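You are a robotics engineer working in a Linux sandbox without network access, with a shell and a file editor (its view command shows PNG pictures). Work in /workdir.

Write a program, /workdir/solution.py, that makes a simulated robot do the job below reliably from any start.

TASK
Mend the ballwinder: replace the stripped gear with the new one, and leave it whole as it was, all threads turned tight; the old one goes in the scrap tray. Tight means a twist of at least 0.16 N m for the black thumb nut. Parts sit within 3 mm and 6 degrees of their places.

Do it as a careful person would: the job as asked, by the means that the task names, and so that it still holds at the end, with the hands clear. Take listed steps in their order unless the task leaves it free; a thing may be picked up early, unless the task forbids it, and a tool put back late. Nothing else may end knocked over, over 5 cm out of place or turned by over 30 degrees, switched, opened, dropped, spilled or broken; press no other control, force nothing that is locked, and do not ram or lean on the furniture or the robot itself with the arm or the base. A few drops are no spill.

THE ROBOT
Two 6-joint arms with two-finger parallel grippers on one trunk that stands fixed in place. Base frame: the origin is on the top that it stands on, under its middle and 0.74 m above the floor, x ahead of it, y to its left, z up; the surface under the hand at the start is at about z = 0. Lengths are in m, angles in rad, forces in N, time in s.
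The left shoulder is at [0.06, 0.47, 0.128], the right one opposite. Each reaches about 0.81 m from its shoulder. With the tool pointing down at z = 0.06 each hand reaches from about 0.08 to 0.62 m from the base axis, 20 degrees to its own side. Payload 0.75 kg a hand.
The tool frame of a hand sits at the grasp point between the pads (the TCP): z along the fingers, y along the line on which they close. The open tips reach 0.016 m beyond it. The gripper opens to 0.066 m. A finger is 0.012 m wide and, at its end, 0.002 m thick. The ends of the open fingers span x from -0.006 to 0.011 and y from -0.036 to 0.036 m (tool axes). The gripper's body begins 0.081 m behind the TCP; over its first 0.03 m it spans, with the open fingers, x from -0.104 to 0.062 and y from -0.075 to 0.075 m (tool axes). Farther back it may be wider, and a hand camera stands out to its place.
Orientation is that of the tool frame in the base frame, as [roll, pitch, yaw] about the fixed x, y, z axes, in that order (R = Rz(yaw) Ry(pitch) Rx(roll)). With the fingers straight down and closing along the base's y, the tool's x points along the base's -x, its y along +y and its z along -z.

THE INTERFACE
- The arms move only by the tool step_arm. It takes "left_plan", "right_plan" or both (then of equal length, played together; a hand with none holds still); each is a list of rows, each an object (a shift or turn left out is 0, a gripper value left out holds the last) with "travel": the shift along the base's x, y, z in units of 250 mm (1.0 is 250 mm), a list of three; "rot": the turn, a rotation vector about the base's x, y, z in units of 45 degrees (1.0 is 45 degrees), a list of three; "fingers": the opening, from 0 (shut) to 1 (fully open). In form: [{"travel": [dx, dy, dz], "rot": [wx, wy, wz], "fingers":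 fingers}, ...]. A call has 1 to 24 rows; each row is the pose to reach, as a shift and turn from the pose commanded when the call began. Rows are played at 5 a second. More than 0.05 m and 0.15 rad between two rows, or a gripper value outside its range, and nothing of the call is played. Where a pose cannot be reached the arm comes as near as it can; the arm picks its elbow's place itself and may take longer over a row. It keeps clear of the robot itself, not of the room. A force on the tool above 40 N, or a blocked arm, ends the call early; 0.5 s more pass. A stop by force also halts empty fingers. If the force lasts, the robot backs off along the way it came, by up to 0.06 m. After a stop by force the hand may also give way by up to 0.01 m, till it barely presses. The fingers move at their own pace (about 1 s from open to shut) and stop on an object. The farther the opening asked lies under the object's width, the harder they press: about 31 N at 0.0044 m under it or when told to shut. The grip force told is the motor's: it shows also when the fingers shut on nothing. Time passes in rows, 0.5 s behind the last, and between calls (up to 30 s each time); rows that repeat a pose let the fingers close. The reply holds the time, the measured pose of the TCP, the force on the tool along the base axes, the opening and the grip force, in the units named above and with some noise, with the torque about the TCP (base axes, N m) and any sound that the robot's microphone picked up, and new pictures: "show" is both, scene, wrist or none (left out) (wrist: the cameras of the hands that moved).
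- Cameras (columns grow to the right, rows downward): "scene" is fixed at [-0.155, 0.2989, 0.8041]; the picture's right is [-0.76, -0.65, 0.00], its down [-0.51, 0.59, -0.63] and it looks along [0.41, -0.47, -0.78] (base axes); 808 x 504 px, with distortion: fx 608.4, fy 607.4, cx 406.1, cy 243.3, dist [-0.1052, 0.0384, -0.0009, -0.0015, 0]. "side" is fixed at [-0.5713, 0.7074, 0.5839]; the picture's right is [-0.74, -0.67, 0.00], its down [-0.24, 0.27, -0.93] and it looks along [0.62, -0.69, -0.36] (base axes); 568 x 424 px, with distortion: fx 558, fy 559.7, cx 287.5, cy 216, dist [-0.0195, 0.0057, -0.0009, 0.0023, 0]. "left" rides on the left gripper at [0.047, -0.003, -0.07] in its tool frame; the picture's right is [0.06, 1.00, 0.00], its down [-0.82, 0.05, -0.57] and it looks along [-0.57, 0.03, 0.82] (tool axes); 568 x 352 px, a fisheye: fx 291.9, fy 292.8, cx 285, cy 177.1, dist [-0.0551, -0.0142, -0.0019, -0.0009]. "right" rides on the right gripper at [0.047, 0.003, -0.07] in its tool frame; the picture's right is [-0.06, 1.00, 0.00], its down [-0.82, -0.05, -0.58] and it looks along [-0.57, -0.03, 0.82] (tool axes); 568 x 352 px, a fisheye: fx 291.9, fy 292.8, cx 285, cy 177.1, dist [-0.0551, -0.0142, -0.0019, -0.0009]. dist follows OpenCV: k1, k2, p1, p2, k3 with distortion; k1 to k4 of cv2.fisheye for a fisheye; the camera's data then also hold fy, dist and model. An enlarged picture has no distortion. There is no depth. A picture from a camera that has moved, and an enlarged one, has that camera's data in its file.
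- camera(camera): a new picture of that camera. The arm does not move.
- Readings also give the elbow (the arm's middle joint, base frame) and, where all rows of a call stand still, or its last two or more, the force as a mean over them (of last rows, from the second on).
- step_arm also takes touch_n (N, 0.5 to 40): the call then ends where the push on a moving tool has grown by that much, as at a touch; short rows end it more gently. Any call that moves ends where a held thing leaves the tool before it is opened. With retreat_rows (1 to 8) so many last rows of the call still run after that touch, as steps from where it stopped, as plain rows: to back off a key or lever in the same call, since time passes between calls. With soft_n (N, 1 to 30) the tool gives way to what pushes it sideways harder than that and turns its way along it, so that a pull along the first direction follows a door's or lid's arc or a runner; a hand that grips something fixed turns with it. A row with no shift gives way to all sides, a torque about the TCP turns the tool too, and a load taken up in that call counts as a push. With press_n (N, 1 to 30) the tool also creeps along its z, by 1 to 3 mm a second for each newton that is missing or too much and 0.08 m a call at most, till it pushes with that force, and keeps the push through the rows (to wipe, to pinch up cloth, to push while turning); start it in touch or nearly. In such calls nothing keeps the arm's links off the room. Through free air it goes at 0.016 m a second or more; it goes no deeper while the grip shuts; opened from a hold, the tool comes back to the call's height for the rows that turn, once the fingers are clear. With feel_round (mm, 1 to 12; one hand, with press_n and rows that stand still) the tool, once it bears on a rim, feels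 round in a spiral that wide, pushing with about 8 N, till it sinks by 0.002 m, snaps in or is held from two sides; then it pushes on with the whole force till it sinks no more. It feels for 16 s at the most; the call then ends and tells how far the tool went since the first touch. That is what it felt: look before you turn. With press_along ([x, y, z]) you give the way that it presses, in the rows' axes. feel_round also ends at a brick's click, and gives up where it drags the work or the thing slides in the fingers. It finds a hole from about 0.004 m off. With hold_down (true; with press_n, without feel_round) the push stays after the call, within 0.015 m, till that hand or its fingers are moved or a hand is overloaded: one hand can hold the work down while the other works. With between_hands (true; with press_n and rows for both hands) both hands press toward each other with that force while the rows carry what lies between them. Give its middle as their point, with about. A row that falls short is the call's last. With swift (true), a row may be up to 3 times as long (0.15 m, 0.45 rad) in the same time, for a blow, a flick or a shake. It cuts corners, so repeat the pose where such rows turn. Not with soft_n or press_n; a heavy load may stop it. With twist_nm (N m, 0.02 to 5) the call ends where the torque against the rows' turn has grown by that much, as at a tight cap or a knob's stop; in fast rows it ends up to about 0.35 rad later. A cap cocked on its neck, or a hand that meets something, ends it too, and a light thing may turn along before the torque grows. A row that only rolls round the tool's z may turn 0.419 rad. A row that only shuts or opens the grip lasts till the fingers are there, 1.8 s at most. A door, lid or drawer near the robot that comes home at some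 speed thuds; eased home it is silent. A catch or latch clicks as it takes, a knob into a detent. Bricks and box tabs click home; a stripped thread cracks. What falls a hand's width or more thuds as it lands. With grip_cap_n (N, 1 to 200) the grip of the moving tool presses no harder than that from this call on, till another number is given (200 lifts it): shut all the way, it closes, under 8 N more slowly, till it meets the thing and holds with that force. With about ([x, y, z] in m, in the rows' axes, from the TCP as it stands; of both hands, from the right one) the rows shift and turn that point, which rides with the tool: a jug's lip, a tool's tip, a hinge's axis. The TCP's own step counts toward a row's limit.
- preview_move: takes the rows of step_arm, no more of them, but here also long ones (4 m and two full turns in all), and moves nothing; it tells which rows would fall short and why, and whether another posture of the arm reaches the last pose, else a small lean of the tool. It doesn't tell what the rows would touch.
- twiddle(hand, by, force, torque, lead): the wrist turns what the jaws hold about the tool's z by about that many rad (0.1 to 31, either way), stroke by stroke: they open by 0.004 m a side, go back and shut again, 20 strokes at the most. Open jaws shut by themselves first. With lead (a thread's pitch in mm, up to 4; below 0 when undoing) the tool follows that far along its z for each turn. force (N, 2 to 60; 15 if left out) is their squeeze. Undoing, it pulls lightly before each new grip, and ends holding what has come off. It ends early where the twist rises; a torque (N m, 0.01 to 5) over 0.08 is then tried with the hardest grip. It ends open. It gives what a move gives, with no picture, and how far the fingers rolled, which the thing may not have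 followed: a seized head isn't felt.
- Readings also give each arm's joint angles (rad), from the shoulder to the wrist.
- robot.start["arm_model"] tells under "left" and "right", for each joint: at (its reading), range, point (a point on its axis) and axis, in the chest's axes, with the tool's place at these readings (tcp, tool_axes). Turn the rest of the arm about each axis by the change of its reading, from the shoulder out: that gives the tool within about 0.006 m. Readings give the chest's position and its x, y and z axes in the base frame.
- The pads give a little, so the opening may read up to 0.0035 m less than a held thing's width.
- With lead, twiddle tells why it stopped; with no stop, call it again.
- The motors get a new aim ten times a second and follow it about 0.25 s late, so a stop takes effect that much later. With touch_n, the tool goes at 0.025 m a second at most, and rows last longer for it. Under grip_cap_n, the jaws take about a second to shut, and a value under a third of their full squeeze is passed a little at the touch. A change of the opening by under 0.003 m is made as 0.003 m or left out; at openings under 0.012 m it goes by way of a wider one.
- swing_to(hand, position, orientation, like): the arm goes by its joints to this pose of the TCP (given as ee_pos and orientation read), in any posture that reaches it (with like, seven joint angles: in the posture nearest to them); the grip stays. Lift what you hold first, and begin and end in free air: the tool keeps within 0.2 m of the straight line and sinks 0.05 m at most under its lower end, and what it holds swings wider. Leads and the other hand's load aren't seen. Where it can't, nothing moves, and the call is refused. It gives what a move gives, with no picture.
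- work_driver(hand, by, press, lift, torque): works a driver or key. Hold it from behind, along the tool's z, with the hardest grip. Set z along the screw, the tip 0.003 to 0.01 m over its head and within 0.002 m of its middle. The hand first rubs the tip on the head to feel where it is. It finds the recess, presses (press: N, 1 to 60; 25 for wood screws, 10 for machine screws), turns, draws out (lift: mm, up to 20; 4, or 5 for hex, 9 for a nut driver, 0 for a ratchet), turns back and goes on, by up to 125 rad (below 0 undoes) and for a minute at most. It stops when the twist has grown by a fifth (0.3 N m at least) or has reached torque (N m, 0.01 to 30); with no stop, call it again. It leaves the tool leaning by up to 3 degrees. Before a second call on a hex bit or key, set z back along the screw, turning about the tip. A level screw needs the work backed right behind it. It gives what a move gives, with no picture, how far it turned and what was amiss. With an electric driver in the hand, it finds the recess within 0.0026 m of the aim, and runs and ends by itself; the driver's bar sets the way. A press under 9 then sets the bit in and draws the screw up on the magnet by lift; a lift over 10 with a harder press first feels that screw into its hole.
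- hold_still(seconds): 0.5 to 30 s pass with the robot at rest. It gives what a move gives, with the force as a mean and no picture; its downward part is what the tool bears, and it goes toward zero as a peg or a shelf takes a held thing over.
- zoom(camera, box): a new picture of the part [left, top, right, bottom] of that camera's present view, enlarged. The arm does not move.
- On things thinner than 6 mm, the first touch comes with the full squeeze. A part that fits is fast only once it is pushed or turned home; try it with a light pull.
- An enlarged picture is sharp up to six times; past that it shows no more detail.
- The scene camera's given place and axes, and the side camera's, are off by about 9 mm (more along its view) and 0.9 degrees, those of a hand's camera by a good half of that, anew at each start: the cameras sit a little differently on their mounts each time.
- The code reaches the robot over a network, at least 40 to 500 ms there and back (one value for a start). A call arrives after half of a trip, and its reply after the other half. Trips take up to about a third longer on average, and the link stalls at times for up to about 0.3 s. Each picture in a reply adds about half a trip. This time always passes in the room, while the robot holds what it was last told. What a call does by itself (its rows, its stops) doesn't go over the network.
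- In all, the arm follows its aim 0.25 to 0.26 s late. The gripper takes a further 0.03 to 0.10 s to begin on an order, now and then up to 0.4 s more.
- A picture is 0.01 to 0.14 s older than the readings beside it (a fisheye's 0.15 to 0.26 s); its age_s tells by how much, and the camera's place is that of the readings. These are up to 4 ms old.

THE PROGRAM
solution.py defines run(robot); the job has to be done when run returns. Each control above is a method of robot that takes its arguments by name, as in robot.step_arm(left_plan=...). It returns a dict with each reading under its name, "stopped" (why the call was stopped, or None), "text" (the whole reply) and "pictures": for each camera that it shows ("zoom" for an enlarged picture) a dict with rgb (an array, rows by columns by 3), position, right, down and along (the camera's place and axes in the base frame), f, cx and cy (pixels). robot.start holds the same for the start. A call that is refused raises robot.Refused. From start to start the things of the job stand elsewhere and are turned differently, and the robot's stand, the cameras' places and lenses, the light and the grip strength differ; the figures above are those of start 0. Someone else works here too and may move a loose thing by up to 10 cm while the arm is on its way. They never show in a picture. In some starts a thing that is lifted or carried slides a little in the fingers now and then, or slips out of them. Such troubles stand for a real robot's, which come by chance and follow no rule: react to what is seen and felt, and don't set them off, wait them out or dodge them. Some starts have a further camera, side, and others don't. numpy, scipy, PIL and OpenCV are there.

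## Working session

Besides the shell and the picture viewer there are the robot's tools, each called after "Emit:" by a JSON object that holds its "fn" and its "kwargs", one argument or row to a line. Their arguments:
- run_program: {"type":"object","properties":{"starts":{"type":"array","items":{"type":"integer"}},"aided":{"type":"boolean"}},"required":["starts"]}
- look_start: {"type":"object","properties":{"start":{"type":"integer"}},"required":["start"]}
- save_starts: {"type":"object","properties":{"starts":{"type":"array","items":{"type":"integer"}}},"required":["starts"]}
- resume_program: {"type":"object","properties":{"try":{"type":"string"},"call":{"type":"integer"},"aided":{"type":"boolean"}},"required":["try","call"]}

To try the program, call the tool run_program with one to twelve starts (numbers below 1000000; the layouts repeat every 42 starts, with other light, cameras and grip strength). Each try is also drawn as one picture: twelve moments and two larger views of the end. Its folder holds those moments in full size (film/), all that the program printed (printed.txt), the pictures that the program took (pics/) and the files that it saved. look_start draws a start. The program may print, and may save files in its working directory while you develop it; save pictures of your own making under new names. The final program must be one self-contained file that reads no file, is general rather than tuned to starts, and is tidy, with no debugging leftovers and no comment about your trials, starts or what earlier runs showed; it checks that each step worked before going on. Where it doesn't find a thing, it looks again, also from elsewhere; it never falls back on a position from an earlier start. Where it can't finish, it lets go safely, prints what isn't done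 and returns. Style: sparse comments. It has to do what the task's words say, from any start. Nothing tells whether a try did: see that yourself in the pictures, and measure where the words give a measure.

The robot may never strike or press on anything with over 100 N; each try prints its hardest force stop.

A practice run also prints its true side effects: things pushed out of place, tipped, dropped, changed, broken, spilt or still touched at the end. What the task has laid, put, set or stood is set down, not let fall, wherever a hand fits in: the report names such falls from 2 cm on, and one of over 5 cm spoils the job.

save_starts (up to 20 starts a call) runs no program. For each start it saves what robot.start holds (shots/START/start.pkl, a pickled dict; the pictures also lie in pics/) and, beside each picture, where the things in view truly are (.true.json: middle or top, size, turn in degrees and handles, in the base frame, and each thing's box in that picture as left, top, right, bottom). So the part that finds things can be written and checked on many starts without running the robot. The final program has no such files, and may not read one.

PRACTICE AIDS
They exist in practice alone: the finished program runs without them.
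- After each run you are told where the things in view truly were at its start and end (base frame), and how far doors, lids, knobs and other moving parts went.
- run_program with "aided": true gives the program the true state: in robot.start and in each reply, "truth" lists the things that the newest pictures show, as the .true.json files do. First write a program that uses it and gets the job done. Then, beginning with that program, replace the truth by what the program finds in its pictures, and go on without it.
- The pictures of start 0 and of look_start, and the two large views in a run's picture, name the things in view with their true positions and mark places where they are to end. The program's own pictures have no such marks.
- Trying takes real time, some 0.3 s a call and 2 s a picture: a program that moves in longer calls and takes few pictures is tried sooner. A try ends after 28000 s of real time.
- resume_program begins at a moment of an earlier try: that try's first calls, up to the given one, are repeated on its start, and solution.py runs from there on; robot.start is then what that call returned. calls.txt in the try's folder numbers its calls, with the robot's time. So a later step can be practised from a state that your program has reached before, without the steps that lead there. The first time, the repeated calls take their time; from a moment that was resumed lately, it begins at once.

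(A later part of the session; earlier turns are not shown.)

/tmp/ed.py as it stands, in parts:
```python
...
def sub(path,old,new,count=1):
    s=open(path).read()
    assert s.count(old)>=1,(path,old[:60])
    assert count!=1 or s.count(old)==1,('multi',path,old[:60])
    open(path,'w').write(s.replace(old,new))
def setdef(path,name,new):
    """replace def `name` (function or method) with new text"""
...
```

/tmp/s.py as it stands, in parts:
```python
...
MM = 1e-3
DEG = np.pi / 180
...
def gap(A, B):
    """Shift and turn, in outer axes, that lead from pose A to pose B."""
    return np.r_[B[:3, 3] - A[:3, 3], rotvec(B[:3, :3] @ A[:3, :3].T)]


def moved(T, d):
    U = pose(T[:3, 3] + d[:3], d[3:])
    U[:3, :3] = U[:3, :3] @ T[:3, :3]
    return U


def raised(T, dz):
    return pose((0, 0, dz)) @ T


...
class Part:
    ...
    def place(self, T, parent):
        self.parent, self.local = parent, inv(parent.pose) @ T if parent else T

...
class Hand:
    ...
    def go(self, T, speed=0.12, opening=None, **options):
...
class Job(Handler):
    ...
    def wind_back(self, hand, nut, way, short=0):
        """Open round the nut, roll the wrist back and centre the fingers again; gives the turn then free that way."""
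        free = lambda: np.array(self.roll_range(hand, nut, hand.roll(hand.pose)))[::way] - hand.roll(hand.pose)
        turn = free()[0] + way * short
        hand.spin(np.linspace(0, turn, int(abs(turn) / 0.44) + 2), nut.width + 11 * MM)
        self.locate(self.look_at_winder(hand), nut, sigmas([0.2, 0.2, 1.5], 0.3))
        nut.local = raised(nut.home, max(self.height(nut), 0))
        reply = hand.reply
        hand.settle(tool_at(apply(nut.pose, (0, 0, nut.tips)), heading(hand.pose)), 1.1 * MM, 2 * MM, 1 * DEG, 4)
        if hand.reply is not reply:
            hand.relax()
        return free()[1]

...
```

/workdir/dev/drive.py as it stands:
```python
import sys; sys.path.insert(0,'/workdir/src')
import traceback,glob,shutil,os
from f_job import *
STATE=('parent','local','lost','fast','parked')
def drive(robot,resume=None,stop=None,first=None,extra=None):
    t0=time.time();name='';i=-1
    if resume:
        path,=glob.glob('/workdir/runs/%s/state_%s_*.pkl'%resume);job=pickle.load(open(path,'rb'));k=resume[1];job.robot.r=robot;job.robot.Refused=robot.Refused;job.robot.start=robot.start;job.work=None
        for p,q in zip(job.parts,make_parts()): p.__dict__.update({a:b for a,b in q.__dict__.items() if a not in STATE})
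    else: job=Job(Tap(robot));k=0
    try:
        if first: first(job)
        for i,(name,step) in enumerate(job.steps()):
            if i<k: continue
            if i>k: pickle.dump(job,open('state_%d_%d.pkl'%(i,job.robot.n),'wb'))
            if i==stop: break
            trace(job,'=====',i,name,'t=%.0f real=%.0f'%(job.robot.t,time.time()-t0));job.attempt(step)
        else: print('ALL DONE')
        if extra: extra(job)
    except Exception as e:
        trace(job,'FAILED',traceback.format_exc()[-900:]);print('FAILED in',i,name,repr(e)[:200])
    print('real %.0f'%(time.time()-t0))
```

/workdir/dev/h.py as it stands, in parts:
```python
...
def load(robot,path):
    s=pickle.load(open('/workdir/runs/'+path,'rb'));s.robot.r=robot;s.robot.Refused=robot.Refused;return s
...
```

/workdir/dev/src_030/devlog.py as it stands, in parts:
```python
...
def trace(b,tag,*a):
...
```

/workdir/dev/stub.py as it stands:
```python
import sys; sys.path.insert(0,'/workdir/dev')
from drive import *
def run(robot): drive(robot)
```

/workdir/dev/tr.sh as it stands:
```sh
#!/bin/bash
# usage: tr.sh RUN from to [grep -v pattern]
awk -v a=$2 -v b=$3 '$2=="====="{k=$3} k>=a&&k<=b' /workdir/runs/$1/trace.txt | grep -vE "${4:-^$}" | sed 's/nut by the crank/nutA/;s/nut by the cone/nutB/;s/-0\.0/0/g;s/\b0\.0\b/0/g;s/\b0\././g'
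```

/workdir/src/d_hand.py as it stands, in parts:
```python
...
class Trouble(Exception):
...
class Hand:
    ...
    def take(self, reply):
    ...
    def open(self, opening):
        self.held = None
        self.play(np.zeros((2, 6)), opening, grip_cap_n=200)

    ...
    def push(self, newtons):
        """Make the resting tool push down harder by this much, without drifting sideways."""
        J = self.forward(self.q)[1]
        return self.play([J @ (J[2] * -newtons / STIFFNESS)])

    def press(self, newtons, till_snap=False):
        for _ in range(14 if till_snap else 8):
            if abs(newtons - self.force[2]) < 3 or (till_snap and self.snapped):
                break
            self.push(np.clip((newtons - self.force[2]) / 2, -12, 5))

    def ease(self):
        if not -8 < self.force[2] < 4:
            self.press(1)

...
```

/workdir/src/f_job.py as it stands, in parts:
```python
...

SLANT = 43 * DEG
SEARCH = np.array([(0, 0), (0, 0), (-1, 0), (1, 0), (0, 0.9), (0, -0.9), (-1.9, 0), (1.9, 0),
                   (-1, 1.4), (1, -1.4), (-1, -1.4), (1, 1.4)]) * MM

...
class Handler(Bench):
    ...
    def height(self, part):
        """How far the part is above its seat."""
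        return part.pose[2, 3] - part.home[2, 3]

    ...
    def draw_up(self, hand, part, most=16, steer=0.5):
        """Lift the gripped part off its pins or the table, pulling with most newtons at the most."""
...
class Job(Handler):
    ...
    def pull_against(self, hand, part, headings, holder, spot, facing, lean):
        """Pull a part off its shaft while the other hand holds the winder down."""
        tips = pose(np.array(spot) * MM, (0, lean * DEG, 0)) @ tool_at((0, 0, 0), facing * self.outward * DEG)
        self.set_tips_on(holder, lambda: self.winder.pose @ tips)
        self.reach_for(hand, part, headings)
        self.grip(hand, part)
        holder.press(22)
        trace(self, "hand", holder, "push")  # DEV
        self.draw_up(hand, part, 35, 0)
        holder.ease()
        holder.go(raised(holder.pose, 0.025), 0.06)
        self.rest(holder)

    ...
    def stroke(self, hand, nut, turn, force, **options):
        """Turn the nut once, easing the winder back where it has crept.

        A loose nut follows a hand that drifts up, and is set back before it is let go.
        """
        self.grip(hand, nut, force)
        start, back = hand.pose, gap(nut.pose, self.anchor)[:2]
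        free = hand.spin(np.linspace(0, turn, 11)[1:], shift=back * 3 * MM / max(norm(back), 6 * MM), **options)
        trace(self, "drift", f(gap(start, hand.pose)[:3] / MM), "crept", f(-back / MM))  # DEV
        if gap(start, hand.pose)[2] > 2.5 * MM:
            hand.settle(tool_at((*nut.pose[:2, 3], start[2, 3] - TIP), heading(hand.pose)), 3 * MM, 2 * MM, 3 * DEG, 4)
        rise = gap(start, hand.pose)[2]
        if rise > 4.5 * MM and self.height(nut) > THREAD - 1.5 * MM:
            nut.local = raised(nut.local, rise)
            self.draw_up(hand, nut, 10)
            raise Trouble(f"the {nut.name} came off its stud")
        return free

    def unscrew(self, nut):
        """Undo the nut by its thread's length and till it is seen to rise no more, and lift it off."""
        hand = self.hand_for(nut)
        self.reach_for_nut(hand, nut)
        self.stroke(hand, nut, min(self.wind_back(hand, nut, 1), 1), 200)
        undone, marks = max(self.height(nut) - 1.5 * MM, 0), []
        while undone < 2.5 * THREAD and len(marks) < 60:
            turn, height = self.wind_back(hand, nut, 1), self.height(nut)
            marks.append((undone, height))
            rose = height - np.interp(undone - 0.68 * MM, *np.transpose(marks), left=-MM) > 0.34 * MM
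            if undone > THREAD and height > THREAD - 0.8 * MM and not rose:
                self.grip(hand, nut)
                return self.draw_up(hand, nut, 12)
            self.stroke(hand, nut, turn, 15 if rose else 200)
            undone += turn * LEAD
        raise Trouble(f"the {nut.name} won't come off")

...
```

```bash
cd /workdir && dev/tr.sh 033_start22 1 1 | head -40; for r in runs/033_* runs/036_* runs/031_* runs/030_*; do echo $r $(dev/tr.sh $(basename $r) 1 1 | grep -c 'hand up') $(dev/tr.sh $(basename $r) 1 1 | grep 'hand up' | sed 's/.*F \[\(.*\)\] Tz.*/\1/' | awk '{print $3}' | tr '\n' ' '); done
```

```text
31 ===== 1 take off the cone t=29 real=45
32 route right [111.3 -155.4 113.1] roll -2.5 lack 0 z [250.5 113.1]
37 look r [-3.9 .1 -1.9 .1 .2 .7] [.3 -.2 -.1] .66
42 route left [113.1 -56.4 187.0] roll 2.2 lack 0 z [251.4 187.0]
47 look l [-.2 .1 .6 0 .8 0] [-.4 -.2 .1] .86
47 locate cone [-.1 -1.2 .9 .2 .5 0] .76 .98 True true-est [1.3 .3 -.9] tilt 0
52 look l [-.2 -.1 -.1 -.1 .1 0] [0 0 0] .81
52 locate cone [-.1 -.1 .4 -.1 0 0] .75 .97 True true-est [1.3 .2 -1.3] tilt 0
56 look l [-.1 .2 -.6 0 0 0] [0 -.1 0] .70
56 locate cone [.1 .2 -.1 -.1 0 0] .68 .90 True true-est [1 .3 -1.2] tilt 0
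58 hand round l tip [40.3 -.6 116.6] ax [0 .1] roll 2.2 F [1.0 -12.6 1.0] Tz .03 op 46.0
59 hand shut l tip [40.8 -.3 116.3] ax [-.2 0] roll 2.2 F [.5 -1.5 -.5] Tz .00 op 25.8
61 hand push r tip [-42.5 -.2 73.1] ax [.2 27.6] roll -2.5 F [-1.0 -6.8 21.6] Tz .05 op 0
61 hand up l tip [40.8 -.3 116.3] ax [-.2 0] roll 2.2 F [.5 -1.5 -.5] Tz .00 op 25.8
62 hand up l tip [42.1 -.9 117.3] ax [-.1 .5] roll 2.2 F [-.5 7.7 -11.9] Tz 02 op 25.8
63 hand up l tip [42.1 -.9 117.3] ax [-.1 .5] roll 2.2 F [-.1 2.0 -10.7] Tz .02 op 25.8
64 !! step_arm heard: pop
64 hand up l tip [41.9 -.9 124.7] ax [0 .4] roll 2.2 F [-.8 .8 -3.8] Tz .00 op 25.5
65 hand up l tip [41.8 -.9 131.0] ax [0 .2] roll 2.2 F [-.2 1.9 -4.0] Tz .01 op 25.5
66 hand up l tip [41.2 -1.1 138.0] ax [0 -.1] roll 2.2 F [.5 3.7 -3.9] Tz 01 op 25.5
72 route right [140.0 -291.3 250.0] roll .2 lack 0 z [108.6 250.0]
77 look l [.5 0 .2 -.1 .1 0] [-.1 0 0] .80
77 locate cone [-.3 -2.3 .8 -1.7 .1 -.2] .65 .95 True true-est [1.4 1 -2.9] tilt 3
77 place cone [88.0 120.0] -45 43
77 route left [88.0 117.0 121.5] roll -.1 lack 0 z [173.2 161.5]
82 look l [-.4 1.5 -.8 0 .2 .2] [-.4 .1 .1] .88
82 locate cone [-.1 0 -.2 .2 .2 -1.0] .71 .99 True true-est [-1.7 -.5 -1.1] tilt 1
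85   sink [1.0 1.3 14.4 .4 -.2 0] [.5 -.5 -2.2]
86   sink [-.1 -.9 11.6 .2 .1 -.1] [0 .8 .7]
87   sink [-.2 -.5 8.2 .3 .1 -.1] [-.6 -.1 3.0]
88   sink [-.2 .1 4.5 .3 .1 -.1] [0 -.4 2.2]
89   sink [-.4 1.1 1.3 .3 .1 -.1] [-.5 .4 4.6]
90   sink [-.4 .5 1.3 .2 .1 -.1] [0 3.2 9.1]
96 look l [-.1 .2 -.6 0 -.1 0] [.1 0 0] .77
96 locate cone [.7 -2.7 -1.0 -.1 0 0] .70 .99 True true-est [-1 -.5 -.3] tilt 0
runs/033_start15 6 .3 -5.7 -12.5 -4.0 -2.0 -3.6
runs/033_start21 6 2.0 -7.6 -17.3 -3.6 -3.3 -2.9
runs/033_start22 6 -.5 -11.9 -10.7 -3.8 -4.0 -3.9
runs/033_start24 6 1.1 -10.0 -15.8 -3.9 -3.0 -3.0
runs/033_start25 7 -.7 -7.7 -14.0 -3.0 -3.5 -4.3 -3.6
runs/033_start34 9 .3 -6.4 -8.3 -10.2 -13.5 -16.6 -2.8 -4.6 -3.8
runs/033_start59 6 -.6 -9.5 -2.9 -4.3 -3.4 -3.2
runs/033_start9 6 0 -4.5 -15.5 -2.8 -3.3 -3.0
runs/036_start22 25 1.9 -4.2 -10.0 -14.0 -12.5 -15.9 -17.6 -16.6 -20.4 -21.6 -21.2 -18.3 -16.5 -12.7 -9.2 -13.9 -11.3 -7.5 -10.1 -2.1 -4.0 -3.8 -9.1 -8.5 .5
runs/036_start34 7 1.0 -2.8 -5.6 -2.9 -3.4 -3.6 -4.2
runs/031_start22 0
runs/030_start0 7 0 -8.8 -13.2 -17.1 -3.0 -2.9 -3.6
runs/030_start12 7 .8 -2.5 -12.2 -4.6 -4.4 -3.5 -3.2
runs/030_start15 6 .4 -5.5 -9.3 -3.4 -4.3 -2.7
runs/030_start17 5 -1.8 -8.2 -4.0 -3.9 -3.7
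runs/030_start2 7 .8 -4.2 -2.7 -3.5 -3.1 -4.6 -4.1
runs/030_start22 6 -.2 -4.9 -3.2 -3.4 -4.0 -3.1
runs/030_start35 10 -.1 -3.2 -6.2 -9.7 -12.1 -15.7 -18.0 -2.8 -2.0 -3.1
runs/030_start8 6 .4 -8.1 -15.6 -4.5 -4.0 -4.6awk: fatal: cannot open file `/workdir/runs/031_start22/trace.txt' for reading: No such file or directory
awk: fatal: cannot open file `/workdir/runs/031_start22/trace.txt' for reading: No such file or directory
```

```bash
cd /workdir && for r in runs/033_* runs/036_* runs/031_* runs/030_*; do echo $r $(dev/tr.sh $(basename $r) 3 3 | grep -c 'hand up') $(dev/tr.sh $(basename $r) 3 3 | grep 'hand up' | sed 's/.*F \[\(.*\)\] Tz.*/\1/' | awk '{print $3}' | tr '\n' ' '); done; ls runs/036_start22 runs/036_start22/film
```

```text
runs/033_start15 7 -.1 -4.6 -4.5 -4.8 -3.9 -4.8 -3.3
runs/033_start21 5 1.4 -15.4 -3.5 -3.7 -4.2
runs/033_start22 6 1.6 -5.5 -4.2 -3.4 -3.8 -4.1
runs/033_start24 6 2.1 -17.6 -3.8 -3.9 -3.5 -3.3
runs/033_start25 5 1.0 -7.4 -18.2 -3.9 -3.9
runs/033_start34 0
runs/033_start59 6 -.7 -5.4 -13.2 -4.8 -4.6 -3.8
runs/033_start9 5 -.6 -4.5 -4.3 -4.6 -4.0
runs/036_start22 0
runs/036_start34 6 5.5 -9.1 -3.5 -4.1 -4.0 -3.8
runs/031_start22 0
runs/030_start0 5 .3 -14.0 -4.8 -3.6 -3.7
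runs/030_start12 7 2.6 -6.7 -3.4 -4.6 -4.0 -4.4 -3.8
runs/030_start15 6 -.2 -4.1 -3.9 -3.9 -5.2 -3.7
runs/030_start17 6 .9 -5.4 -4.5 -3.9 -4.1 -3.9
runs/030_start2 6 5.3 -8.9 -10.9 -3.2 -3.3 -4.0
runs/030_start22 6 .2 -3.3 -3.3 -3.7 -3.5 -3.7
runs/030_start35 6 .9 -4.0 -14.9 -3.2 -4.4 -4.1
runs/030_start8 7 .5 -6.1 -4.8 -3.9 -4.5 -4.1 -3.7
runs/036_start22:
calls.txt
film
film.png
looks.pkl
pics
printed.txt
solution.py
state_1_33.pkl
trace.txt

runs/036_start22/film:
00_0s.png
01_10s.png
02_22s.png
03_33s.png
04_41s.png
05_60s.png
06_72s.png
07_88s.png
08_99s.png
09_110s.png
10_136s.png
11_149s.pngawk: fatal: cannot open file `/workdir/runs/031_start22/trace.txt' for reading: No such file or directory
awk: fatal: cannot open file `/workdir/runs/031_start22/trace.txt' for reading: No such file or directory
```

View /workdir/runs/036_start22/film.png

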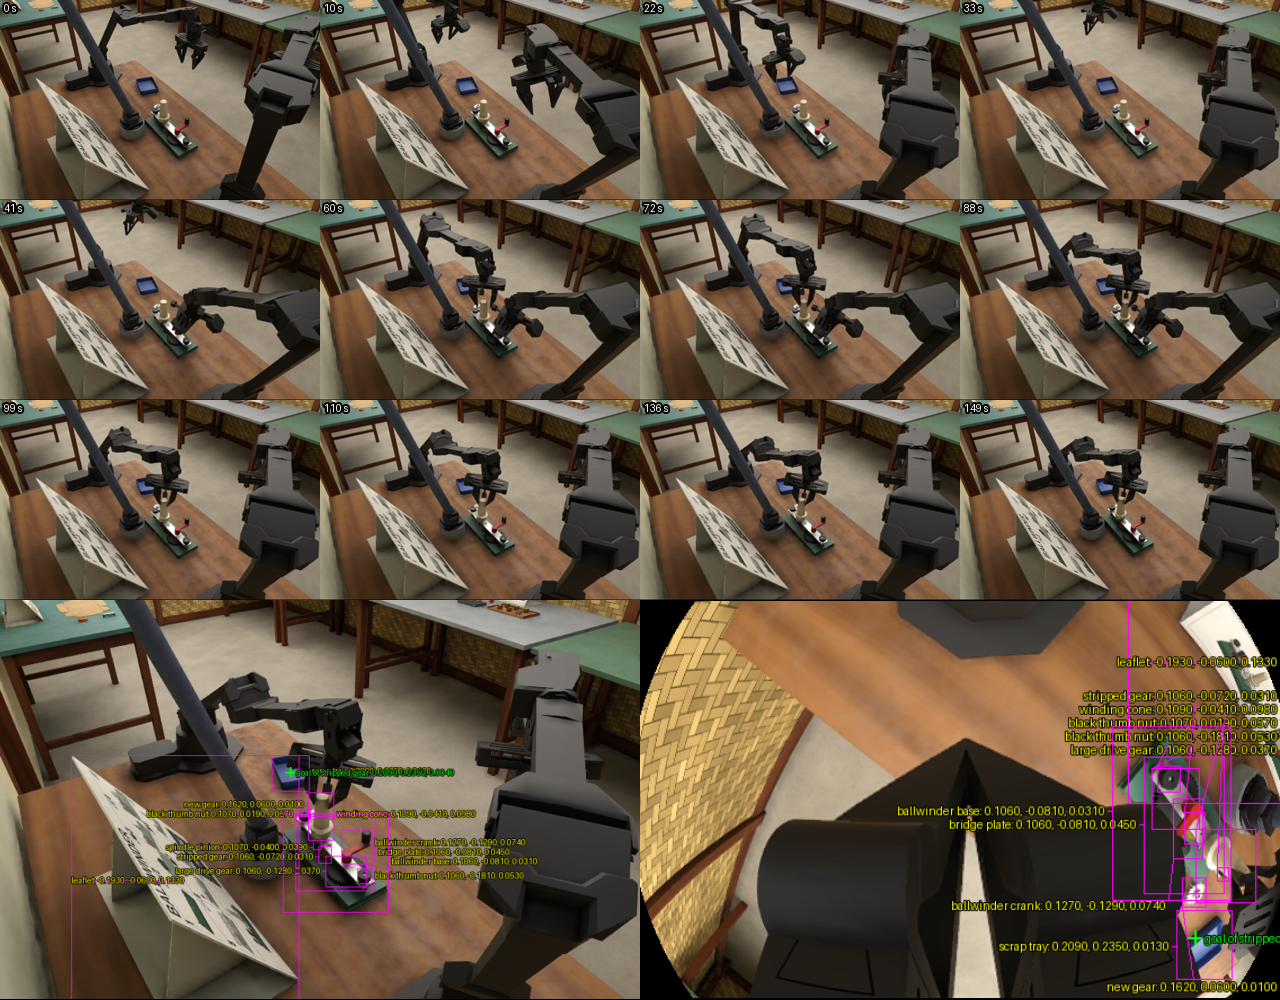

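```bash
cd /workdir && sed -n 55,104p runs/036_start22/calls.txt | cut -c1-260
```

```text
55 59.0 s hold_still
56 59.0 s camera
57 59.2 s zoom
58 60.5 s step_arm
59 61.3 s step_arm
60 62.1 s step_arm
61 62.9 s step_arm
62 63.7 s step_arm
63 65.1 s step_arm
64 65.9 s step_arm
65 66.7 s step_arm
66 67.5 s step_arm
67 68.3 s step_arm
68 69.2 s step_arm
69 70.0 s step_arm
70 70.8 s step_arm
71 71.6 s step_arm
72 72.4 s step_arm
73 73.2 s step_arm
74 74.0 s step_arm
75 74.8 s step_arm
76 75.6 s step_arm
77 76.5 s step_arm
78 77.2 s step_arm
79 78.1 s step_arm
80 78.9 s step_arm
81 79.7 s step_arm
82 80.6 s step_arm
83 81.4 s step_arm
84 82.2 s step_arm
85 83.0 s step_arm
86 84.0 s step_arm
87 84.8 s step_arm
88 85.6 s step_arm
89 86.4 s step_arm
90 87.3 s step_arm
91 88.1 s step_arm
92 89.0 s step_arm
93 90.4 s step_arm
94 91.2 s step_arm
95 92.2 s step_arm
96 93.6 s step_arm
97 97.0 s step_arm
98 98.1 s step_arm
99 99.1 s hold_still
100 99.2 s camera
101 99.6 s zoom
102 102.8 s step_arm
103 103.6 s step_arm
104 104.5 s step_arm
```

```bash
cd /workdir && cat > solution.py <<'EOF'
import sys; sys.path.insert(0,'/workdir/dev')
from drive import *
def run(robot):
    job=pickle.load(open('/workdir/runs/036_start22/state_1_33.pkl','rb'));job.robot.r=robot;job.robot.Refused=robot.Refused
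    h,o=job.hands
    h.take(robot.start);o.take(robot.start)
    for i in range(10):
        trace(job,'hand',h,'pull')
        h.push(-4)
        if 'pop' in h.reply['text']: break
    trace(job,'hand',h,'end')
    print(open('trace.txt').read())
EOF
```

```text
(no output)
```

Emit:
{"fn": "resume_program", "kwargs": {
  "try": "036_start22",
  "call": 67,
  "aided": true
}}

```text
start 22: the program ran to its end; ended at 72 s after 5 calls; force stops 0; side effects: wool crank is still touched; wool cone is still touched; picture: runs/037_start22/film.png
truly, at the start (base frame, m): large drive gear middle [0.11, -0.147, 0.035], turned 90.0 degrees; spindle pinion middle [0.11, -0.059, 0.035], turned 90.0 degrees; new gear middle [0.162, 0.06, 0.01], turned 35.0 degrees; bridge plate middle [0.11, -0.1, 0.042], turned 90.0 degrees; black thumb nut middle [0.11, -0.2, 0.052], turned 90.0 degrees; black thumb nut middle [0.11, 0.0, 0.052], turned 90.0 degrees; ballwinder crank middle [0.131, -0.147, 0.073], turned 90.0 degrees; winding cone middle [0.11, -0.059, 0.094], turned 90.0 degrees; stripped gear middle [0.11, -0.091, 0.028], turned 90.0 degrees; scrap tray top [0.209, 0.235, 0.004], turned 73.0 degrees; ballwinder base middle [0.11, -0.1, 0.029], turned 90.0 degrees; scrap tray middle [0.209, 0.235, 0.013], turned 73.0 degrees
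truly, at the end (base frame, m): large drive gear middle [0.11, -0.146, 0.035], turned 90.0 degrees; spindle pinion middle [0.11, -0.06, 0.036], turned 74.0 degrees; new gear middle [0.162, 0.06, 0.01], turned 35.0 degrees; bridge plate middle [0.11, -0.1, 0.042], turned 90.0 degrees; black thumb nut middle [0.11, -0.2, 0.052], turned 90.0 degrees; black thumb nut middle [0.11, 0.0, 0.052], turned 90.0 degrees; ballwinder crank middle [0.131, -0.146, 0.073], turned 90.0 degrees; winding cone middle [0.11, -0.062, 0.103], turned 91.0 degrees; stripped gear middle [0.11, -0.091, 0.028], turned 90.0 degrees; scrap tray top [0.209, 0.235, 0.004], turned 73.0 degrees; ballwinder base middle [0.11, -0.1, 0.029], turned 90.0 degrees; leaflet middle [-0.193, -0.06, 0.133], turned 94.0 degrees; scrap tray middle [0.209, 0.235, 0.013], turned 73.0 degrees
33 hand pull l tip [38.7 -1.2 119.3] ax [0.5 -0.3] roll 2.2 F [-0.8 2.4 2.0] Tz -0.04 op 25.5
34 hand pull l tip [38.7 -1.0 119.3] ax [0.6 -0.3] roll 2.3 F [-0.4 2.2 -0.9] Tz -0.03 op 25.5
35 hand pull l tip [38.0 -0.8 120.1] ax [0.6 -0.2] roll 2.3 F [1.1 0.2 -3.5] Tz -0.01 op 25.5
36 hand pull l tip [37.9 -0.8 120.1] ax [0.7 -0.3] roll 2.3 F [0.2 8.7 -11.2] Tz 0.00 op 25.5
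37 hand pull l tip [38.0 -0.7 120.2] ax [0.7 -0.1] roll 2.3 F [-0.2 8.4 -15.0] Tz 0.03 op 25.5
38 !! step_arm heard: pop
38 hand end l tip [34.8 0.5 128.0] ax [0.8 -1.0] roll 2.3 F [-0.6 1.5 -4.3] Tz 0.01 op 25.5
```

```bash
cd /workdir && cat dev/ed.py && python3 - <<'EOF'
import sys; sys.path.insert(0,'dev')
from ed import *
setdef(F,'draw_up','''    def draw_up(self, hand, part, holder=None):
        """Lift the gripped part off its pins or the table; a firm pull needs a holder on the winder."""
        start, was = hand.pose, (part.pose, part.parent)
        way = part.entry - self.height(part) + 4 * MM if part.parent else 0
        self.take(hand, part)
        for _ in range(25):
            miss = gap(hand.pose, start)
            trace(self, "hand", hand, "up")  # DEV
            if -miss[2] >= way or -hand.force[2] > (35 if holder else 14):
                break
            if holder and -miss[2] < 5 * MM:
                holder.press(np.clip(6 - hand.force[2], HOLD, 33))
                hand.push(-4)
            else:
                hand.go(moved(hand.pose, np.r_[miss[:2] / 2, 3.5 * MM, miss[3:] / 4]))
        if way and (-miss[2] < way or -hand.force[2] > 12):
            hand.held = None
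            part.place(*was)
            hand.ease()
            raise Trouble(f"the {part.name} won't come off")
        hand.go(raised(hand.pose, 0.012 if way else 0.02), 0.05)
        part.fast = False
''')
sub(F,'self.draw_up(hand, part, 35, 0)','self.draw_up(hand, part, holder)')
sub(F,'holder.press(22)','holder.press(HOLD)')
sub(F,'self.draw_up(hand, nut, 10)','self.draw_up(hand, nut)')
sub(F,'self.draw_up(hand, nut, 12)','self.draw_up(hand, nut)')
sub(F,'SLANT = 43 * DEG\n','SLANT = 43 * DEG\nHOLD = 22\n')
EOF
for r in runs/033_* runs/036_* runs/030_*; do for k in 2 4 5 6; do echo $r $k $(dev/tr.sh $(basename $r) $k $k | grep 'hand up' | sed 's/.*F \[\(.*\)\] Tz.*/\1/' | awk '{print $3}' | tr '\n' ' '); done; done 2>/dev/null | awk 'NF>2'
```

```text
import sys,re
def sub(path,old,new,count=1):
    s=open(path).read()
    assert s.count(old)>=1,(path,old[:60])
    assert count!=1 or s.count(old)==1,('multi',path,old[:60])
    open(path,'w').write(s.replace(old,new))
def setdef(path,name,new):
    """replace def `name` (function or method) with new text"""
    L=open(path).read().split('\n')
    idx=[i for i,l in enumerate(L) if re.match(r'\s*def %s\('%name,l)]
    assert len(idx)==1,(path,name,idx)
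    i=idx[0];ind=len(L[i])-len(L[i].lstrip());j=i+1
    while j<len(L) and (not L[j].strip() or len(L[j])-len(L[j].lstrip())>ind): j+=1
    while not L[j-1].strip(): j-=1
    if not new.strip():
        while j<len(L) and not L[j].strip(): j+=1
        L[i:j]=[]
    else: L[i:j]=new.strip('\n').split('\n')
    open(path,'w').write('\n'.join(L).rstrip('\n')+'\n')
A,B,C,D,E,F=['/workdir/src/%s.py'%n for n in('a_geom','b_view','c_shapes','d_hand','e_bench','f_job')]
runs/033_start15 2 .2 -3.5 -4.4 -3.5
runs/033_start15 4 -.2 -6.4 -4.4 -3.9
runs/033_start15 5 .1 -6.0 -5.2 -5.5 -5.2 -5.4 -5.4 -5.5
runs/033_start15 6 -.1 -2.5 -4.1 -3.3 -5.2 -4.1 -3.3 -4.5 -4.1 -3.6
runs/033_start21 2 -.4 -2.1 -2.0 -4.6 -3.6 -4.0
runs/033_start21 4 -.3 -5.5 -2.3 -2.4 -4.0
runs/033_start21 5 8.7 -5.2 -5.3 -5.3 -5.2 -4.6 -4.3 -4.8 -4.1
runs/033_start21 6 -.3 -3.9 -2.8 -.4 -3.8 -4.9 -3.1 -5.0 -4.4
runs/033_start22 2 14.6 -.1 -2.5 -1.0
runs/033_start22 4 .5 -4.4 -3.3 -3.4
runs/033_start22 5 .3 -2.9 -5.4 -5.3 -5.4 -4.7 -4.6 -3.5
runs/033_start22 6 -2.7 -3.1 -3.5 -1.4 -4.1 -3.6 -3.2 .2
runs/033_start24 2 .5 -1.6 -3.4
runs/033_start24 4 .5 -3.5 -4.3 -3.7
runs/033_start24 5 .5 -2.4 -5.4 -4.3 -4.5 -4.3 -5.1 -4.3
runs/033_start24 6 .3 -2.6 -3.0 -3.8 -4.6 -6.4 -3.6 -3.2 -5.1 -3.8 -4.4
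runs/033_start25 2 -.5 -4.4 -3.2 -3.6
runs/033_start25 4 1.4 -5.3 -6.1 -4.6
runs/033_start25 5 .2 -2.2 -4.9 -5.7 -4.9 -5.2 -5.4 -5.4
runs/033_start25 6 -.4 -3.1 -3.3 -3.5 -4.6 -4.1 -5.4 -3.6 -4.8 -3.5
runs/033_start34 2 .3 -10.8 -12.0 -15.1
runs/033_start59 2 1.1 -8.0 -5.1 -4.8
runs/033_start59 4 .3 -3.8 -4.1 -3.4
runs/033_start59 5 5.1 -3.3 -4.9 -5.0 -4.3 -5.0 -4.2 -4.4 -5.2 -5.0
runs/033_start9 2 -.1 -5.0 -4.3 -3.9
runs/033_start9 4 1.3 -5.1 -3.4 -3.1
runs/033_start9 5 .5 -4.1 -4.3 -3.7 -4.8 -4.2 -4.7 -4.2 -4.3
runs/033_start9 6 -.3 -2.8 -4.2 -3.2 -5.3 -5.3 -5.6 -4.2 -4.9 -4.0 -4.8
runs/036_start34 2 .4 -2.2 -3.2 -3.5
runs/030_start0 2 -.1 -4.4 -4.0 -3.9
runs/030_start0 4 .8 -2.1 -5.7 -3.5 -3.4
runs/030_start0 5 2.5 -5.6 -6.0 -4.9 -5.4 -4.6 -4.7 -5.2 -3.5
runs/030_start0 6 1.6 -2.8 -3.6 -3.2 -4.3 -5.1 -1.0 -1.9 -3.1
runs/030_start12 2 -.8 -4.5 -4.1 -3.0
runs/030_start12 4 -.1 -4.1 -3.0
runs/030_start12 5 .5 -1.2 -5.4 -4.7 -4.4 -5.0 -4.6 -4.3 -4.6
runs/030_start12 6 -.4 -2.5 -2.9 -5.0 -3.5 -1.4 -6.5 -1.6 -4.7 -3.6
runs/030_start15 2 1.5 -3.9 -4.5 -4.5
runs/030_start15 4 3.1 -3.9 -7.4 -3.6 -4.3
runs/030_start15 5 -.5 -3.8 -5.9 -4.9 -4.7 -6.7 -4.7 -5.2 -5.6 -4.6
runs/030_start15 6 -.4 -2.4 -3.9 -5.0 -3.2 -3.5 -5.0 -3.7 -3.9 -4.0
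runs/030_start17 2 1.6 -3.2 -3.7 -4.4 -4.4 -4.3
runs/030_start17 4 1.9 -3.6 -4.2 -2.9 -4.8
runs/030_start17 5 .7 -4.4 -5.5 -6.1 -4.4 -4.7 -5.4 -4.6 -5.6
runs/030_start17 6 .5 -2.4 -3.4 -4.2 -2.0 -4.1 -3.8 -2.6 -4.3 -4.0 -3.6
runs/030_start2 2 .9 -4.2 -6.1 -3.4 -3.7
runs/030_start2 4 1.0 -2.1 -3.5 -4.8
runs/030_start2 5 .4 -4.4 -4.6 -5.2 -4.2 -3.6 -4.6 -5.0
runs/030_start2 6 1.5 -4.6 -4.4 -4.8 -6.2 -6.0 -5.5 -4.8 -5.3 -1.5
runs/030_start22 2 1.9 -2.6 -4.2 -4.3 -3.1 -4.0 -3.3 -3.9
runs/030_start22 4 1.1 -5.0 -4.7 -4.2
runs/030_start22 5 .9 -1.8 -4.8 -5.3 -4.8 -5.0 -5.4 -5.1 -4.1 -5.1
runs/030_start22 6 .1 -3.3 -3.3 -3.0 -3.7 -2.5 -4.2 -3.4
runs/030_start35 2 .2 -3.2 -3.7 -4.1
runs/030_start35 4 .3 -4.3 -4.8 -4.7 -4.5
runs/030_start35 5 .1 -3.8 -6.2 -5.5 -6.5 -4.5 -5.3 -4.9 -4.9
runs/030_start35 6 -.6 -3.5 -2.1 -5.8 -6.1 -5.1 -4.6 -2.8 -3.0
runs/030_start8 2 .1 -4.3 -5.8 -4.7 -4.3
runs/030_start8 4 .9 -3.6 -4.8 -4.0 -3.4
runs/030_start8 5 -.9 -4.9 -5.2 -4.9 -5.0 -4.3 -5.2 -5.3
runs/030_start8 6 -.2 -3.1 -3.5 -4.4 -4.7 -4.8 -3.3 -3.1 -4.4 -4.1
```

```bash
cd /workdir && python3 - <<'EOF'
import sys; sys.path.insert(0,'dev')
from ed import *
sub(F,'-hand.force[2] > 12):','-hand.force[2] > 9):')
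sub(F,'1.1 * MM, 2 * MM, 1 * DEG, 4)','1.1 * MM, 2 * MM, 1 * DEG, 7)')
EOF
python3 dev/build.py /tmp/s.py; cp dev/stub.py solution.py
```

```text
unused globals set()
1758 lines; longest 125
```

Emit:
{"fn": "run_program", "kwargs": {
  "starts": [22,34,59,21,35,12,3,27],
  "aided": true
}}

```text
start 22: the program ran to its end; ended at 1280 s after 1247 calls; force stops 0; side effects: none; picture: runs/038_start22/film.png
truly, at the start (base frame, m): large drive gear middle [0.11, -0.147, 0.035], turned 90.0 degrees; spindle pinion middle [0.11, -0.059, 0.035], turned 90.0 degrees; new gear middle [0.162, 0.06, 0.01], turned 35.0 degrees; bridge plate middle [0.11, -0.1, 0.042], turned 90.0 degrees; black thumb nut middle [0.11, -0.2, 0.052], turned 90.0 degrees; black thumb nut middle [0.11, 0.0, 0.052], turned 90.0 degrees; ballwinder crank middle [0.131, -0.147, 0.073], turned 90.0 degrees; winding cone middle [0.11, -0.059, 0.094], turned 90.0 degrees; stripped gear middle [0.11, -0.091, 0.028], turned 90.0 degrees; scrap tray top [0.209, 0.235, 0.004], turned 73.0 degrees; ballwinder base middle [0.11, -0.1, 0.029], turned 90.0 degrees; scrap tray middle [0.209, 0.235, 0.013], turned 73.0 degrees
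truly, at the end (base frame, m): large drive gear middle [0.107, -0.15, 0.035], turned 87.0 degrees; spindle pinion middle [0.108, -0.062, 0.035], turned 79.0 degrees; new gear middle [0.107, -0.094, 0.028], turned 42.0 degrees; bridge plate middle [0.107, -0.103, 0.042], turned 90.0 degrees; black thumb nut middle [0.107, -0.203, 0.052], turned -98.0 degrees; black thumb nut middle [0.108, -0.003, 0.052], turned -47.0 degrees; ballwinder crank middle [0.128, -0.15, 0.073], turned 90.0 degrees; winding cone middle [0.108, -0.062, 0.094], turned -46.0 degrees; stripped gear middle [0.214, 0.232, 0.014], turned 140.0 degrees; scrap tray top [0.209, 0.235, 0.004], turned 73.0 degrees; scrap tray middle [0.209, 0.235, 0.013], turned 73.0 degrees; ballwinder base middle [0.108, -0.103, 0.029], turned 90.0 degrees
ALL DONE
real 2040

start 34: the program ran to its end; ended at 1424 s after 1316 calls; force stops 0; side effects: none; picture: runs/038_start34/film.png
truly, at the start (base frame, m): large drive gear middle [0.11, -0.147, 0.035], turned 90.0 degrees; spindle pinion middle [0.11, -0.059, 0.035], turned 90.0 degrees; new gear middle [0.239, -0.025, 0.01], turned 119.0 degrees; bridge plate middle [0.11, -0.1, 0.042], turned 90.0 degrees; black thumb nut middle [0.11, -0.2, 0.052], turned 90.0 degrees; black thumb nut middle [0.11, 0.0, 0.052], turned 90.0 degrees; ballwinder crank middle [0.131, -0.147, 0.073], turned 90.0 degrees; winding cone middle [0.11, -0.059, 0.094], turned 90.0 degrees; stripped gear middle [0.11, -0.091, 0.028], turned 90.0 degrees; scrap tray top [0.026, 0.152, 0.004], turned -23.0 degrees
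truly, at the end (base frame, m): large drive gear middle [0.106, -0.142, 0.035], turned 92.0 degrees; spindle pinion middle [0.105, -0.054, 0.035], turned 75.0 degrees; new gear middle [0.106, -0.086, 0.028], turned 134.0 degrees; bridge plate middle [0.106, -0.095, 0.042], turned 91.0 degrees; black thumb nut middle [0.107, -0.195, 0.052], turned -96.0 degrees; black thumb nut middle [0.104, 0.005, 0.052], turned 24.0 degrees; ballwinder crank middle [0.127, -0.142, 0.073], turned 91.0 degrees; winding cone middle [0.105, -0.054, 0.094], turned -44.0 degrees; stripped gear middle [0.028, 0.148, 0.014], turned 37.0 degrees; scrap tray top [0.026, 0.152, 0.004], turned -23.0 degrees; scrap tray middle [0.026, 0.152, 0.013], turned -23.0 degrees; ballwinder base middle [0.106, -0.095, 0.029], turned 91.0 degrees
Setback: the left arm was stopped on its way.
ALL DONE
real 2223

start 59: the program ran to its end; ended at 1679 s after 1221 calls; force stops 0; side effects: none; picture: runs/038_start59/film.png
truly, at the start (base frame, m): large drive gear middle [0.14, 0.097, 0.035], turned -90.0 degrees; spindle pinion middle [0.14, 0.009, 0.035], turned -90.0 degrees; new gear middle [0.263, -0.09, 0.01], turned -81.0 degrees; bridge plate middle [0.14, 0.05, 0.042], turned -90.0 degrees; black thumb nut middle [0.14, 0.15, 0.052], turned -90.0 degrees; black thumb nut middle [0.14, -0.05, 0.052], turned -90.0 degrees; ballwinder crank middle [0.119, 0.097, 0.073], turned -90.0 degrees; winding cone middle [0.14, 0.009, 0.094], turned -90.0 degrees; stripped gear middle [0.14, 0.041, 0.028], turned -90.0 degrees; scrap tray top [0.119, -0.282, 0.004], turned -81.0 degrees; leaflet middle [0.43, -0.038, 0.133], turned -85.0 degrees; ballwinder base middle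 [0.14, 0.05, 0.029], turned -90.0 degrees; scrap tray middle [0.119, -0.282, 0.013], turned -81.0 degrees
truly, at the end (base frame, m): large drive gear middle [0.137, 0.086, 0.035], turned -92.0 degrees; spindle pinion middle [0.133, -0.002, 0.035], turned -101.0 degrees; new gear middle [0.135, 0.031, 0.028], turned -38.0 degrees; bridge plate middle [0.135, 0.039, 0.042], turned -92.0 degrees; black thumb nut middle [0.138, 0.139, 0.052], turned 20.0 degrees; black thumb nut middle [0.132, -0.061, 0.052], turned -178.0 degrees; ballwinder crank middle [0.116, 0.086, 0.073], turned -92.0 degrees; winding cone middle [0.133, -0.002, 0.094], turned 19.0 degrees; stripped gear middle [0.116, -0.283, 0.014], turned -159.0 degrees; scrap tray top [0.119, -0.282, 0.004], turned -81.0 degrees; scrap tray middle [0.119, -0.282, 0.013], turned -81.0 degrees; ballwinder base middle [0.135, 0.039, 0.029], turned -92.0 degrees; leaflet middle [0.43, -0.038, 0.133], turned -85.0 degrees
ALL DONE
real 2393

start 21: the program ran to its end; ended at 1422 s after 1404 calls; force stops 0; side effects: none; picture: runs/038_start21/film.png
truly, at the start (base frame, m): large drive gear middle [0.11, -0.147, 0.035], turned 90.0 degrees; spindle pinion middle [0.11, -0.059, 0.035], turned 90.0 degrees; new gear middle [0.239, 0.097, 0.01], turned -23.0 degrees; bridge plate middle [0.11, -0.1, 0.042], turned 90.0 degrees; black thumb nut middle [0.11, -0.2, 0.052], turned 90.0 degrees; black thumb nut middle [0.11, 0.0, 0.052], turned 90.0 degrees; ballwinder crank middle [0.131, -0.147, 0.073], turned 90.0 degrees; winding cone middle [0.11, -0.059, 0.094], turned 90.0 degrees; stripped gear middle [0.11, -0.091, 0.028], turned 90.0 degrees; scrap tray top [0.06,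 0.256, 0.004], turned 53.0 degrees; ballwinder base middle [0.11, -0.1, 0.029], turned 90.0 degrees; scrap tray middle [0.06, 0.256, 0.013], turned 53.0 degrees
truly, at the end (base frame, m): large drive gear middle [0.107, -0.142, 0.035], turned 94.0 degrees; spindle pinion middle [0.104, -0.054, 0.035], turned 86.0 degrees; new gear middle [0.105, -0.087, 0.028], turned -40.0 degrees; bridge plate middle [0.106, -0.095, 0.042], turned 92.0 degrees; black thumb nut middle [0.11, -0.195, 0.052], turned 125.0 degrees; black thumb nut middle [0.102, 0.005, 0.052], turned 15.0 degrees; ballwinder crank middle [0.128, -0.141, 0.073], turned 93.0 degrees; winding cone middle [0.104, -0.054, 0.094], turned -44.0 degrees; stripped gear middle [0.059, 0.255, 0.014], turned 110.0 degrees; scrap tray top [0.06, 0.256, 0.004], turned 53.0 degrees; scrap tray middle [0.06, 0.256, 0.013], turned 53.0 degrees; ballwinder base middle [0.106, -0.095, 0.029], turned 92.0 degrees
Setback: the nut by the cone isn't where it was.
ALL DONE
real 2319

start 35: the program ran to its end; ended at 1427 s after 1369 calls; force stops 0; side effects: none; picture: runs/038_start35/film.png
truly, at the start (base frame, m): large drive gear middle [0.11, -0.147, 0.035], turned 90.0 degrees; spindle pinion middle [0.11, -0.059, 0.035], turned 90.0 degrees; new gear middle [0.249, -0.006, 0.01], turned 31.0 degrees; bridge plate middle [0.11, -0.1, 0.042], turned 90.0 degrees; black thumb nut middle [0.11, -0.2, 0.052], turned 90.0 degrees; black thumb nut middle [0.11, 0.0, 0.052], turned 90.0 degrees; ballwinder crank middle [0.131, -0.147, 0.073], turned 90.0 degrees; winding cone middle [0.11, -0.059, 0.094], turned 90.0 degrees; stripped gear middle [0.11, -0.091, 0.028], turned 90.0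 degrees; scrap tray top [0.047, 0.232, 0.004], turned -147.0 degrees; ballwinder base middle [0.11, -0.1, 0.029], turned 90.0 degrees
truly, at the end (base frame, m): large drive gear middle [0.108, -0.138, 0.035], turned 90.0 degrees; spindle pinion middle [0.107, -0.05, 0.035], turned 82.0 degrees; new gear middle [0.108, -0.082, 0.028], turned 60.0 degrees; bridge plate middle [0.108, -0.091, 0.042], turned 90.0 degrees; black thumb nut middle [0.108, -0.191, 0.052], turned -139.0 degrees; black thumb nut middle [0.107, 0.009, 0.052], turned 108.0 degrees; ballwinder crank middle [0.129, -0.138, 0.073], turned 90.0 degrees; winding cone middle [0.107, -0.05, 0.094], turned -53.0 degrees; stripped gear middle [0.048, 0.231, 0.014], turned 96.0 degrees; scrap tray top [0.047, 0.232, 0.004], turned -147.0 degrees; scrap tray middle [0.047, 0.232, 0.013], turned -147.0 degrees; ballwinder base middle [0.108, -0.091, 0.029], turned 90.0 degrees
ALL DONE
real 2299

start 12: the program ran to its end; ended at 1717 s after 1206 calls; force stops 0; side effects: none; picture: runs/038_start12/film.png
truly, at the start (base frame, m): large drive gear middle [0.14, 0.097, 0.035], turned -90.0 degrees; spindle pinion middle [0.14, 0.009, 0.035], turned -90.0 degrees; new gear middle [-0.002, -0.089, 0.01], turned -161.0 degrees; bridge plate middle [0.14, 0.05, 0.042], turned -90.0 degrees; black thumb nut middle [0.14, 0.15, 0.052], turned -90.0 degrees; black thumb nut middle [0.14, -0.05, 0.052], turned -90.0 degrees; ballwinder crank middle [0.119, 0.097, 0.073], turned -90.0 degrees; winding cone middle [0.14, 0.009, 0.094], turned -90.0 degrees; stripped gear middle [0.14, 0.041, 0.028], turned -90.0 degrees; scrap tray top [0.305, -0.284, 0.004], turned -105.0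 degrees; leaflet middle [0.36, 0.124, 0.133], turned -73.0 degrees; scrap tray middle [0.305, -0.284, 0.013], turned -105.0 degrees; ballwinder base middle [0.14, 0.05, 0.029], turned -90.0 degrees
truly, at the end (base frame, m): large drive gear middle [0.135, 0.09, 0.035], turned -91.0 degrees; spindle pinion middle [0.133, 0.001, 0.035], turned -105.0 degrees; new gear middle [0.134, 0.034, 0.028], turned -22.0 degrees; bridge plate middle [0.135, 0.042, 0.042], turned -91.0 degrees; black thumb nut middle [0.136, 0.143, 0.052], turned 154.0 degrees; black thumb nut middle [0.133, -0.057, 0.052], turned -18.0 degrees; ballwinder crank middle [0.115, 0.09, 0.073], turned -91.0 degrees; winding cone middle [0.133, 0.001, 0.094], turned 37.0 degrees; stripped gear middle [0.308, -0.284, 0.014], turned -173.0 degrees; scrap tray top [0.305, -0.284, 0.004], turned -105.0 degrees; scrap tray middle [0.305, -0.284, 0.013], turned -105.0 degrees; leaflet middle [0.36, 0.124, 0.133], turned -73.0 degrees; ballwinder base middle [0.134, 0.043, 0.029], turned -91.0 degrees
ALL DONE
real 2433

start 3: the program ran to its end; ended at 1717 s after 1349 calls; force stops 0; side effects: none; picture: runs/038_start3/film.png
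truly, at the start (base frame, m): large drive gear middle [0.14, 0.097, 0.035], turned -90.0 degrees; spindle pinion middle [0.14, 0.009, 0.035], turned -90.0 degrees; new gear middle [0.034, -0.158, 0.01], turned -20.0 degrees; bridge plate middle [0.14, 0.05, 0.042], turned -90.0 degrees; black thumb nut middle [0.14, 0.15, 0.052], turned -90.0 degrees; black thumb nut middle [0.14, -0.05, 0.052], turned -90.0 degrees; ballwinder crank middle [0.119, 0.097, 0.073], turned -90.0 degrees; winding cone middle [0.14, 0.009, 0.094], turned -90.0 degrees; stripped gear middle [0.14, 0.041, 0.028], turned -90.0 degrees; scrap tray top [0.172, -0.243, 0.004], turned -173.0 degrees; leaflet middle [0.394, 0.01, 0.133], turned -103.0 degrees; scrap tray middle [0.172, -0.243, 0.013], turned -173.0 degrees; ballwinder base middle [0.14, 0.05, 0.029], turned -90.0 degrees
truly, at the end (base frame, m): large drive gear middle [0.126, 0.094, 0.035], turned -101.0 degrees; spindle pinion middle [0.109, 0.008, 0.035], turned -86.0 degrees; new gear middle [0.115, 0.04, 0.028], turned -8.0 degrees; bridge plate middle [0.117, 0.047, 0.042], turned -102.0 degrees; black thumb nut middle [0.136, 0.146, 0.052], turned 156.0 degrees; black thumb nut middle [0.097, -0.05, 0.052], turned 56.0 degrees; ballwinder crank middle [0.106, 0.098, 0.073], turned -102.0 degrees; winding cone middle [0.109, 0.008, 0.094], turned 24.0 degrees; stripped gear middle [0.172, -0.24, 0.014], turned -95.0 degrees; scrap tray top [0.172, -0.243, 0.004], turned -173.0 degrees; scrap tray middle [0.172, -0.243, 0.013], turned -173.0 degrees; ballwinder base middle [0.117, 0.048, 0.029], turned -101.0 degrees; leaflet middle [0.394, 0.01, 0.133], turned -103.0 degrees
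Setback: the bridge isn't where it was.
Setback: the fingers missed the nut by the cone.
ALL DONE
real 2585

start 27: the program ran to its end; ended at 1258 s after 1196 calls; force stops 0; side effects: none; picture: runs/038_start27/film.png
truly, at the start (base frame, m): large drive gear middle [0.14, 0.097, 0.035], turned -90.0 degrees; spindle pinion middle [0.14, 0.009, 0.035], turned -90.0 degrees; new gear middle [0.062, -0.14, 0.01], turned -104.0 degrees; bridge plate middle [0.14, 0.05, 0.042], turned -90.0 degrees; black thumb nut middle [0.14, 0.15, 0.052], turned -90.0 degrees; black thumb nut middle [0.14, -0.05, 0.052], turned -90.0 degrees; ballwinder crank middle [0.119, 0.097, 0.073], turned -90.0 degrees; winding cone middle [0.14, 0.009, 0.094], turned -90.0 degrees; stripped gear middle [0.14, 0.041, 0.028], turned -90.0 degrees; scrap tray top [0.177, -0.177, 0.004], turned -68.0 degrees; leaflet middle [0.411, 0.177, 0.133], turned -77.0 degrees; scrap tray middle [0.177, -0.177, 0.013], turned -68.0 degrees; ballwinder base middle [0.14, 0.05, 0.029], turned -90.0 degrees
truly, at the end (base frame, m): large drive gear middle [0.139, 0.087, 0.035], turned -90.0 degrees; spindle pinion middle [0.136, -0.001, 0.035], turned -77.0 degrees; new gear middle [0.137, 0.031, 0.028], turned -41.0 degrees; bridge plate middle [0.137, 0.039, 0.042], turned -92.0 degrees; black thumb nut middle [0.14, 0.14, 0.052], turned 166.0 degrees; black thumb nut middle [0.134, -0.06, 0.052], turned 125.0 degrees; ballwinder crank middle [0.118, 0.087, 0.073], turned -92.0 degrees; winding cone middle [0.136, -0.001, 0.094], turned 48.0 degrees; stripped gear middle [0.178, -0.178, 0.014], turned -143.0 degrees; scrap tray top [0.177, -0.177, 0.004], turned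 -68.0 degrees; scrap tray middle [0.177, -0.177, 0.013], turned -68.0 degrees; leaflet middle [0.411, 0.177, 0.133], turned -77.0 degrees; ballwinder base middle [0.137, 0.04, 0.029], turned -92.0 degrees
ALL DONE
real 2067
```

```bash
cd /workdir; for r in runs/038_*; do echo $r; grep -h '!!' $r/trace.txt | grep -vE 'heard: (pop|snap)|twist|torque' | cut -c1-220 | head -8; done; grep -B8 -A6 SETBACK runs/038_start34/trace.txt | cut -c1-200
```

```text
runs/038_start12
runs/038_start21
runs/038_start22
runs/038_start27
runs/038_start3
runs/038_start34
626 !! step_arm left hand out of reach, approached as far as the arm can: row 3 (row 3: the arm is stretched; short by 0.017 m and 0.0 rad)
runs/038_start35
runs/038_start59
618 hand up l tip [8.5 0.0 43.6] ax [0.1 0.2] roll 0.1 F [0.1 -1.1 -3.3] Tz -0.03 op 37.0
619 hand up l tip [7.8 -0.2 48.8] ax [0.0 0.0] roll 0.1 F [-0.2 -0.2 -3.1] Tz -0.01 op 37.0
620 hand up l tip [7.2 -0.3 53.9] ax [0.1 -0.1] roll 0.1 F [-0.2 -1.8 -3.0] Tz 0.00 op 37.0
621 hand up l tip [6.2 -0.4 63.0] ax [0.1 -0.9] roll 0.1 F [0.7 -9.1 0.3] Tz 0.04 op 37.0
625 look l [-0.2 0.1 0.6 0.0 0.0 0.0] [0.0 -0.1 0.0] 0.77
625 locate stripped gear [-0.1 0.1 -0.2 0.1 0.2 -0.4] 0.75 0.78 True true-est [0.9 0.1 -0.4] tilt 1
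625 route left [23.3 152.2 64.1] roll -0.7 lack 9 z [154.1 154.1]
626 !! step_arm left hand out of reach, approached as far as the arm can: row 3 (row 3: the arm is stretched; short by 0.017 m and 0.0 rad)
626 SETBACK the left arm was stopped on its way
629 look l [-0.3 -0.2 0.4 0.1 0.0 0.0] [0.0 0.2 0.0] 0.92
629 locate stripped gear [0.0 0.0 -0.0 0.1 0.0 -0.1] 0.73 0.77 True true-est [0.7 0.5 -0.5] tilt 2
629 route left [23.4 152.3 64.1] roll -0.7 lack 8 z [154.1 154.1]
634 wood cone 0.11 
634 look l no winder
634 locate stripped gear [0.0 0.0 0.1 -0.1 -0.0 -0.1] 0.71 0.76 True true-est [-0.4 2.9 -2.3] tilt 0
```

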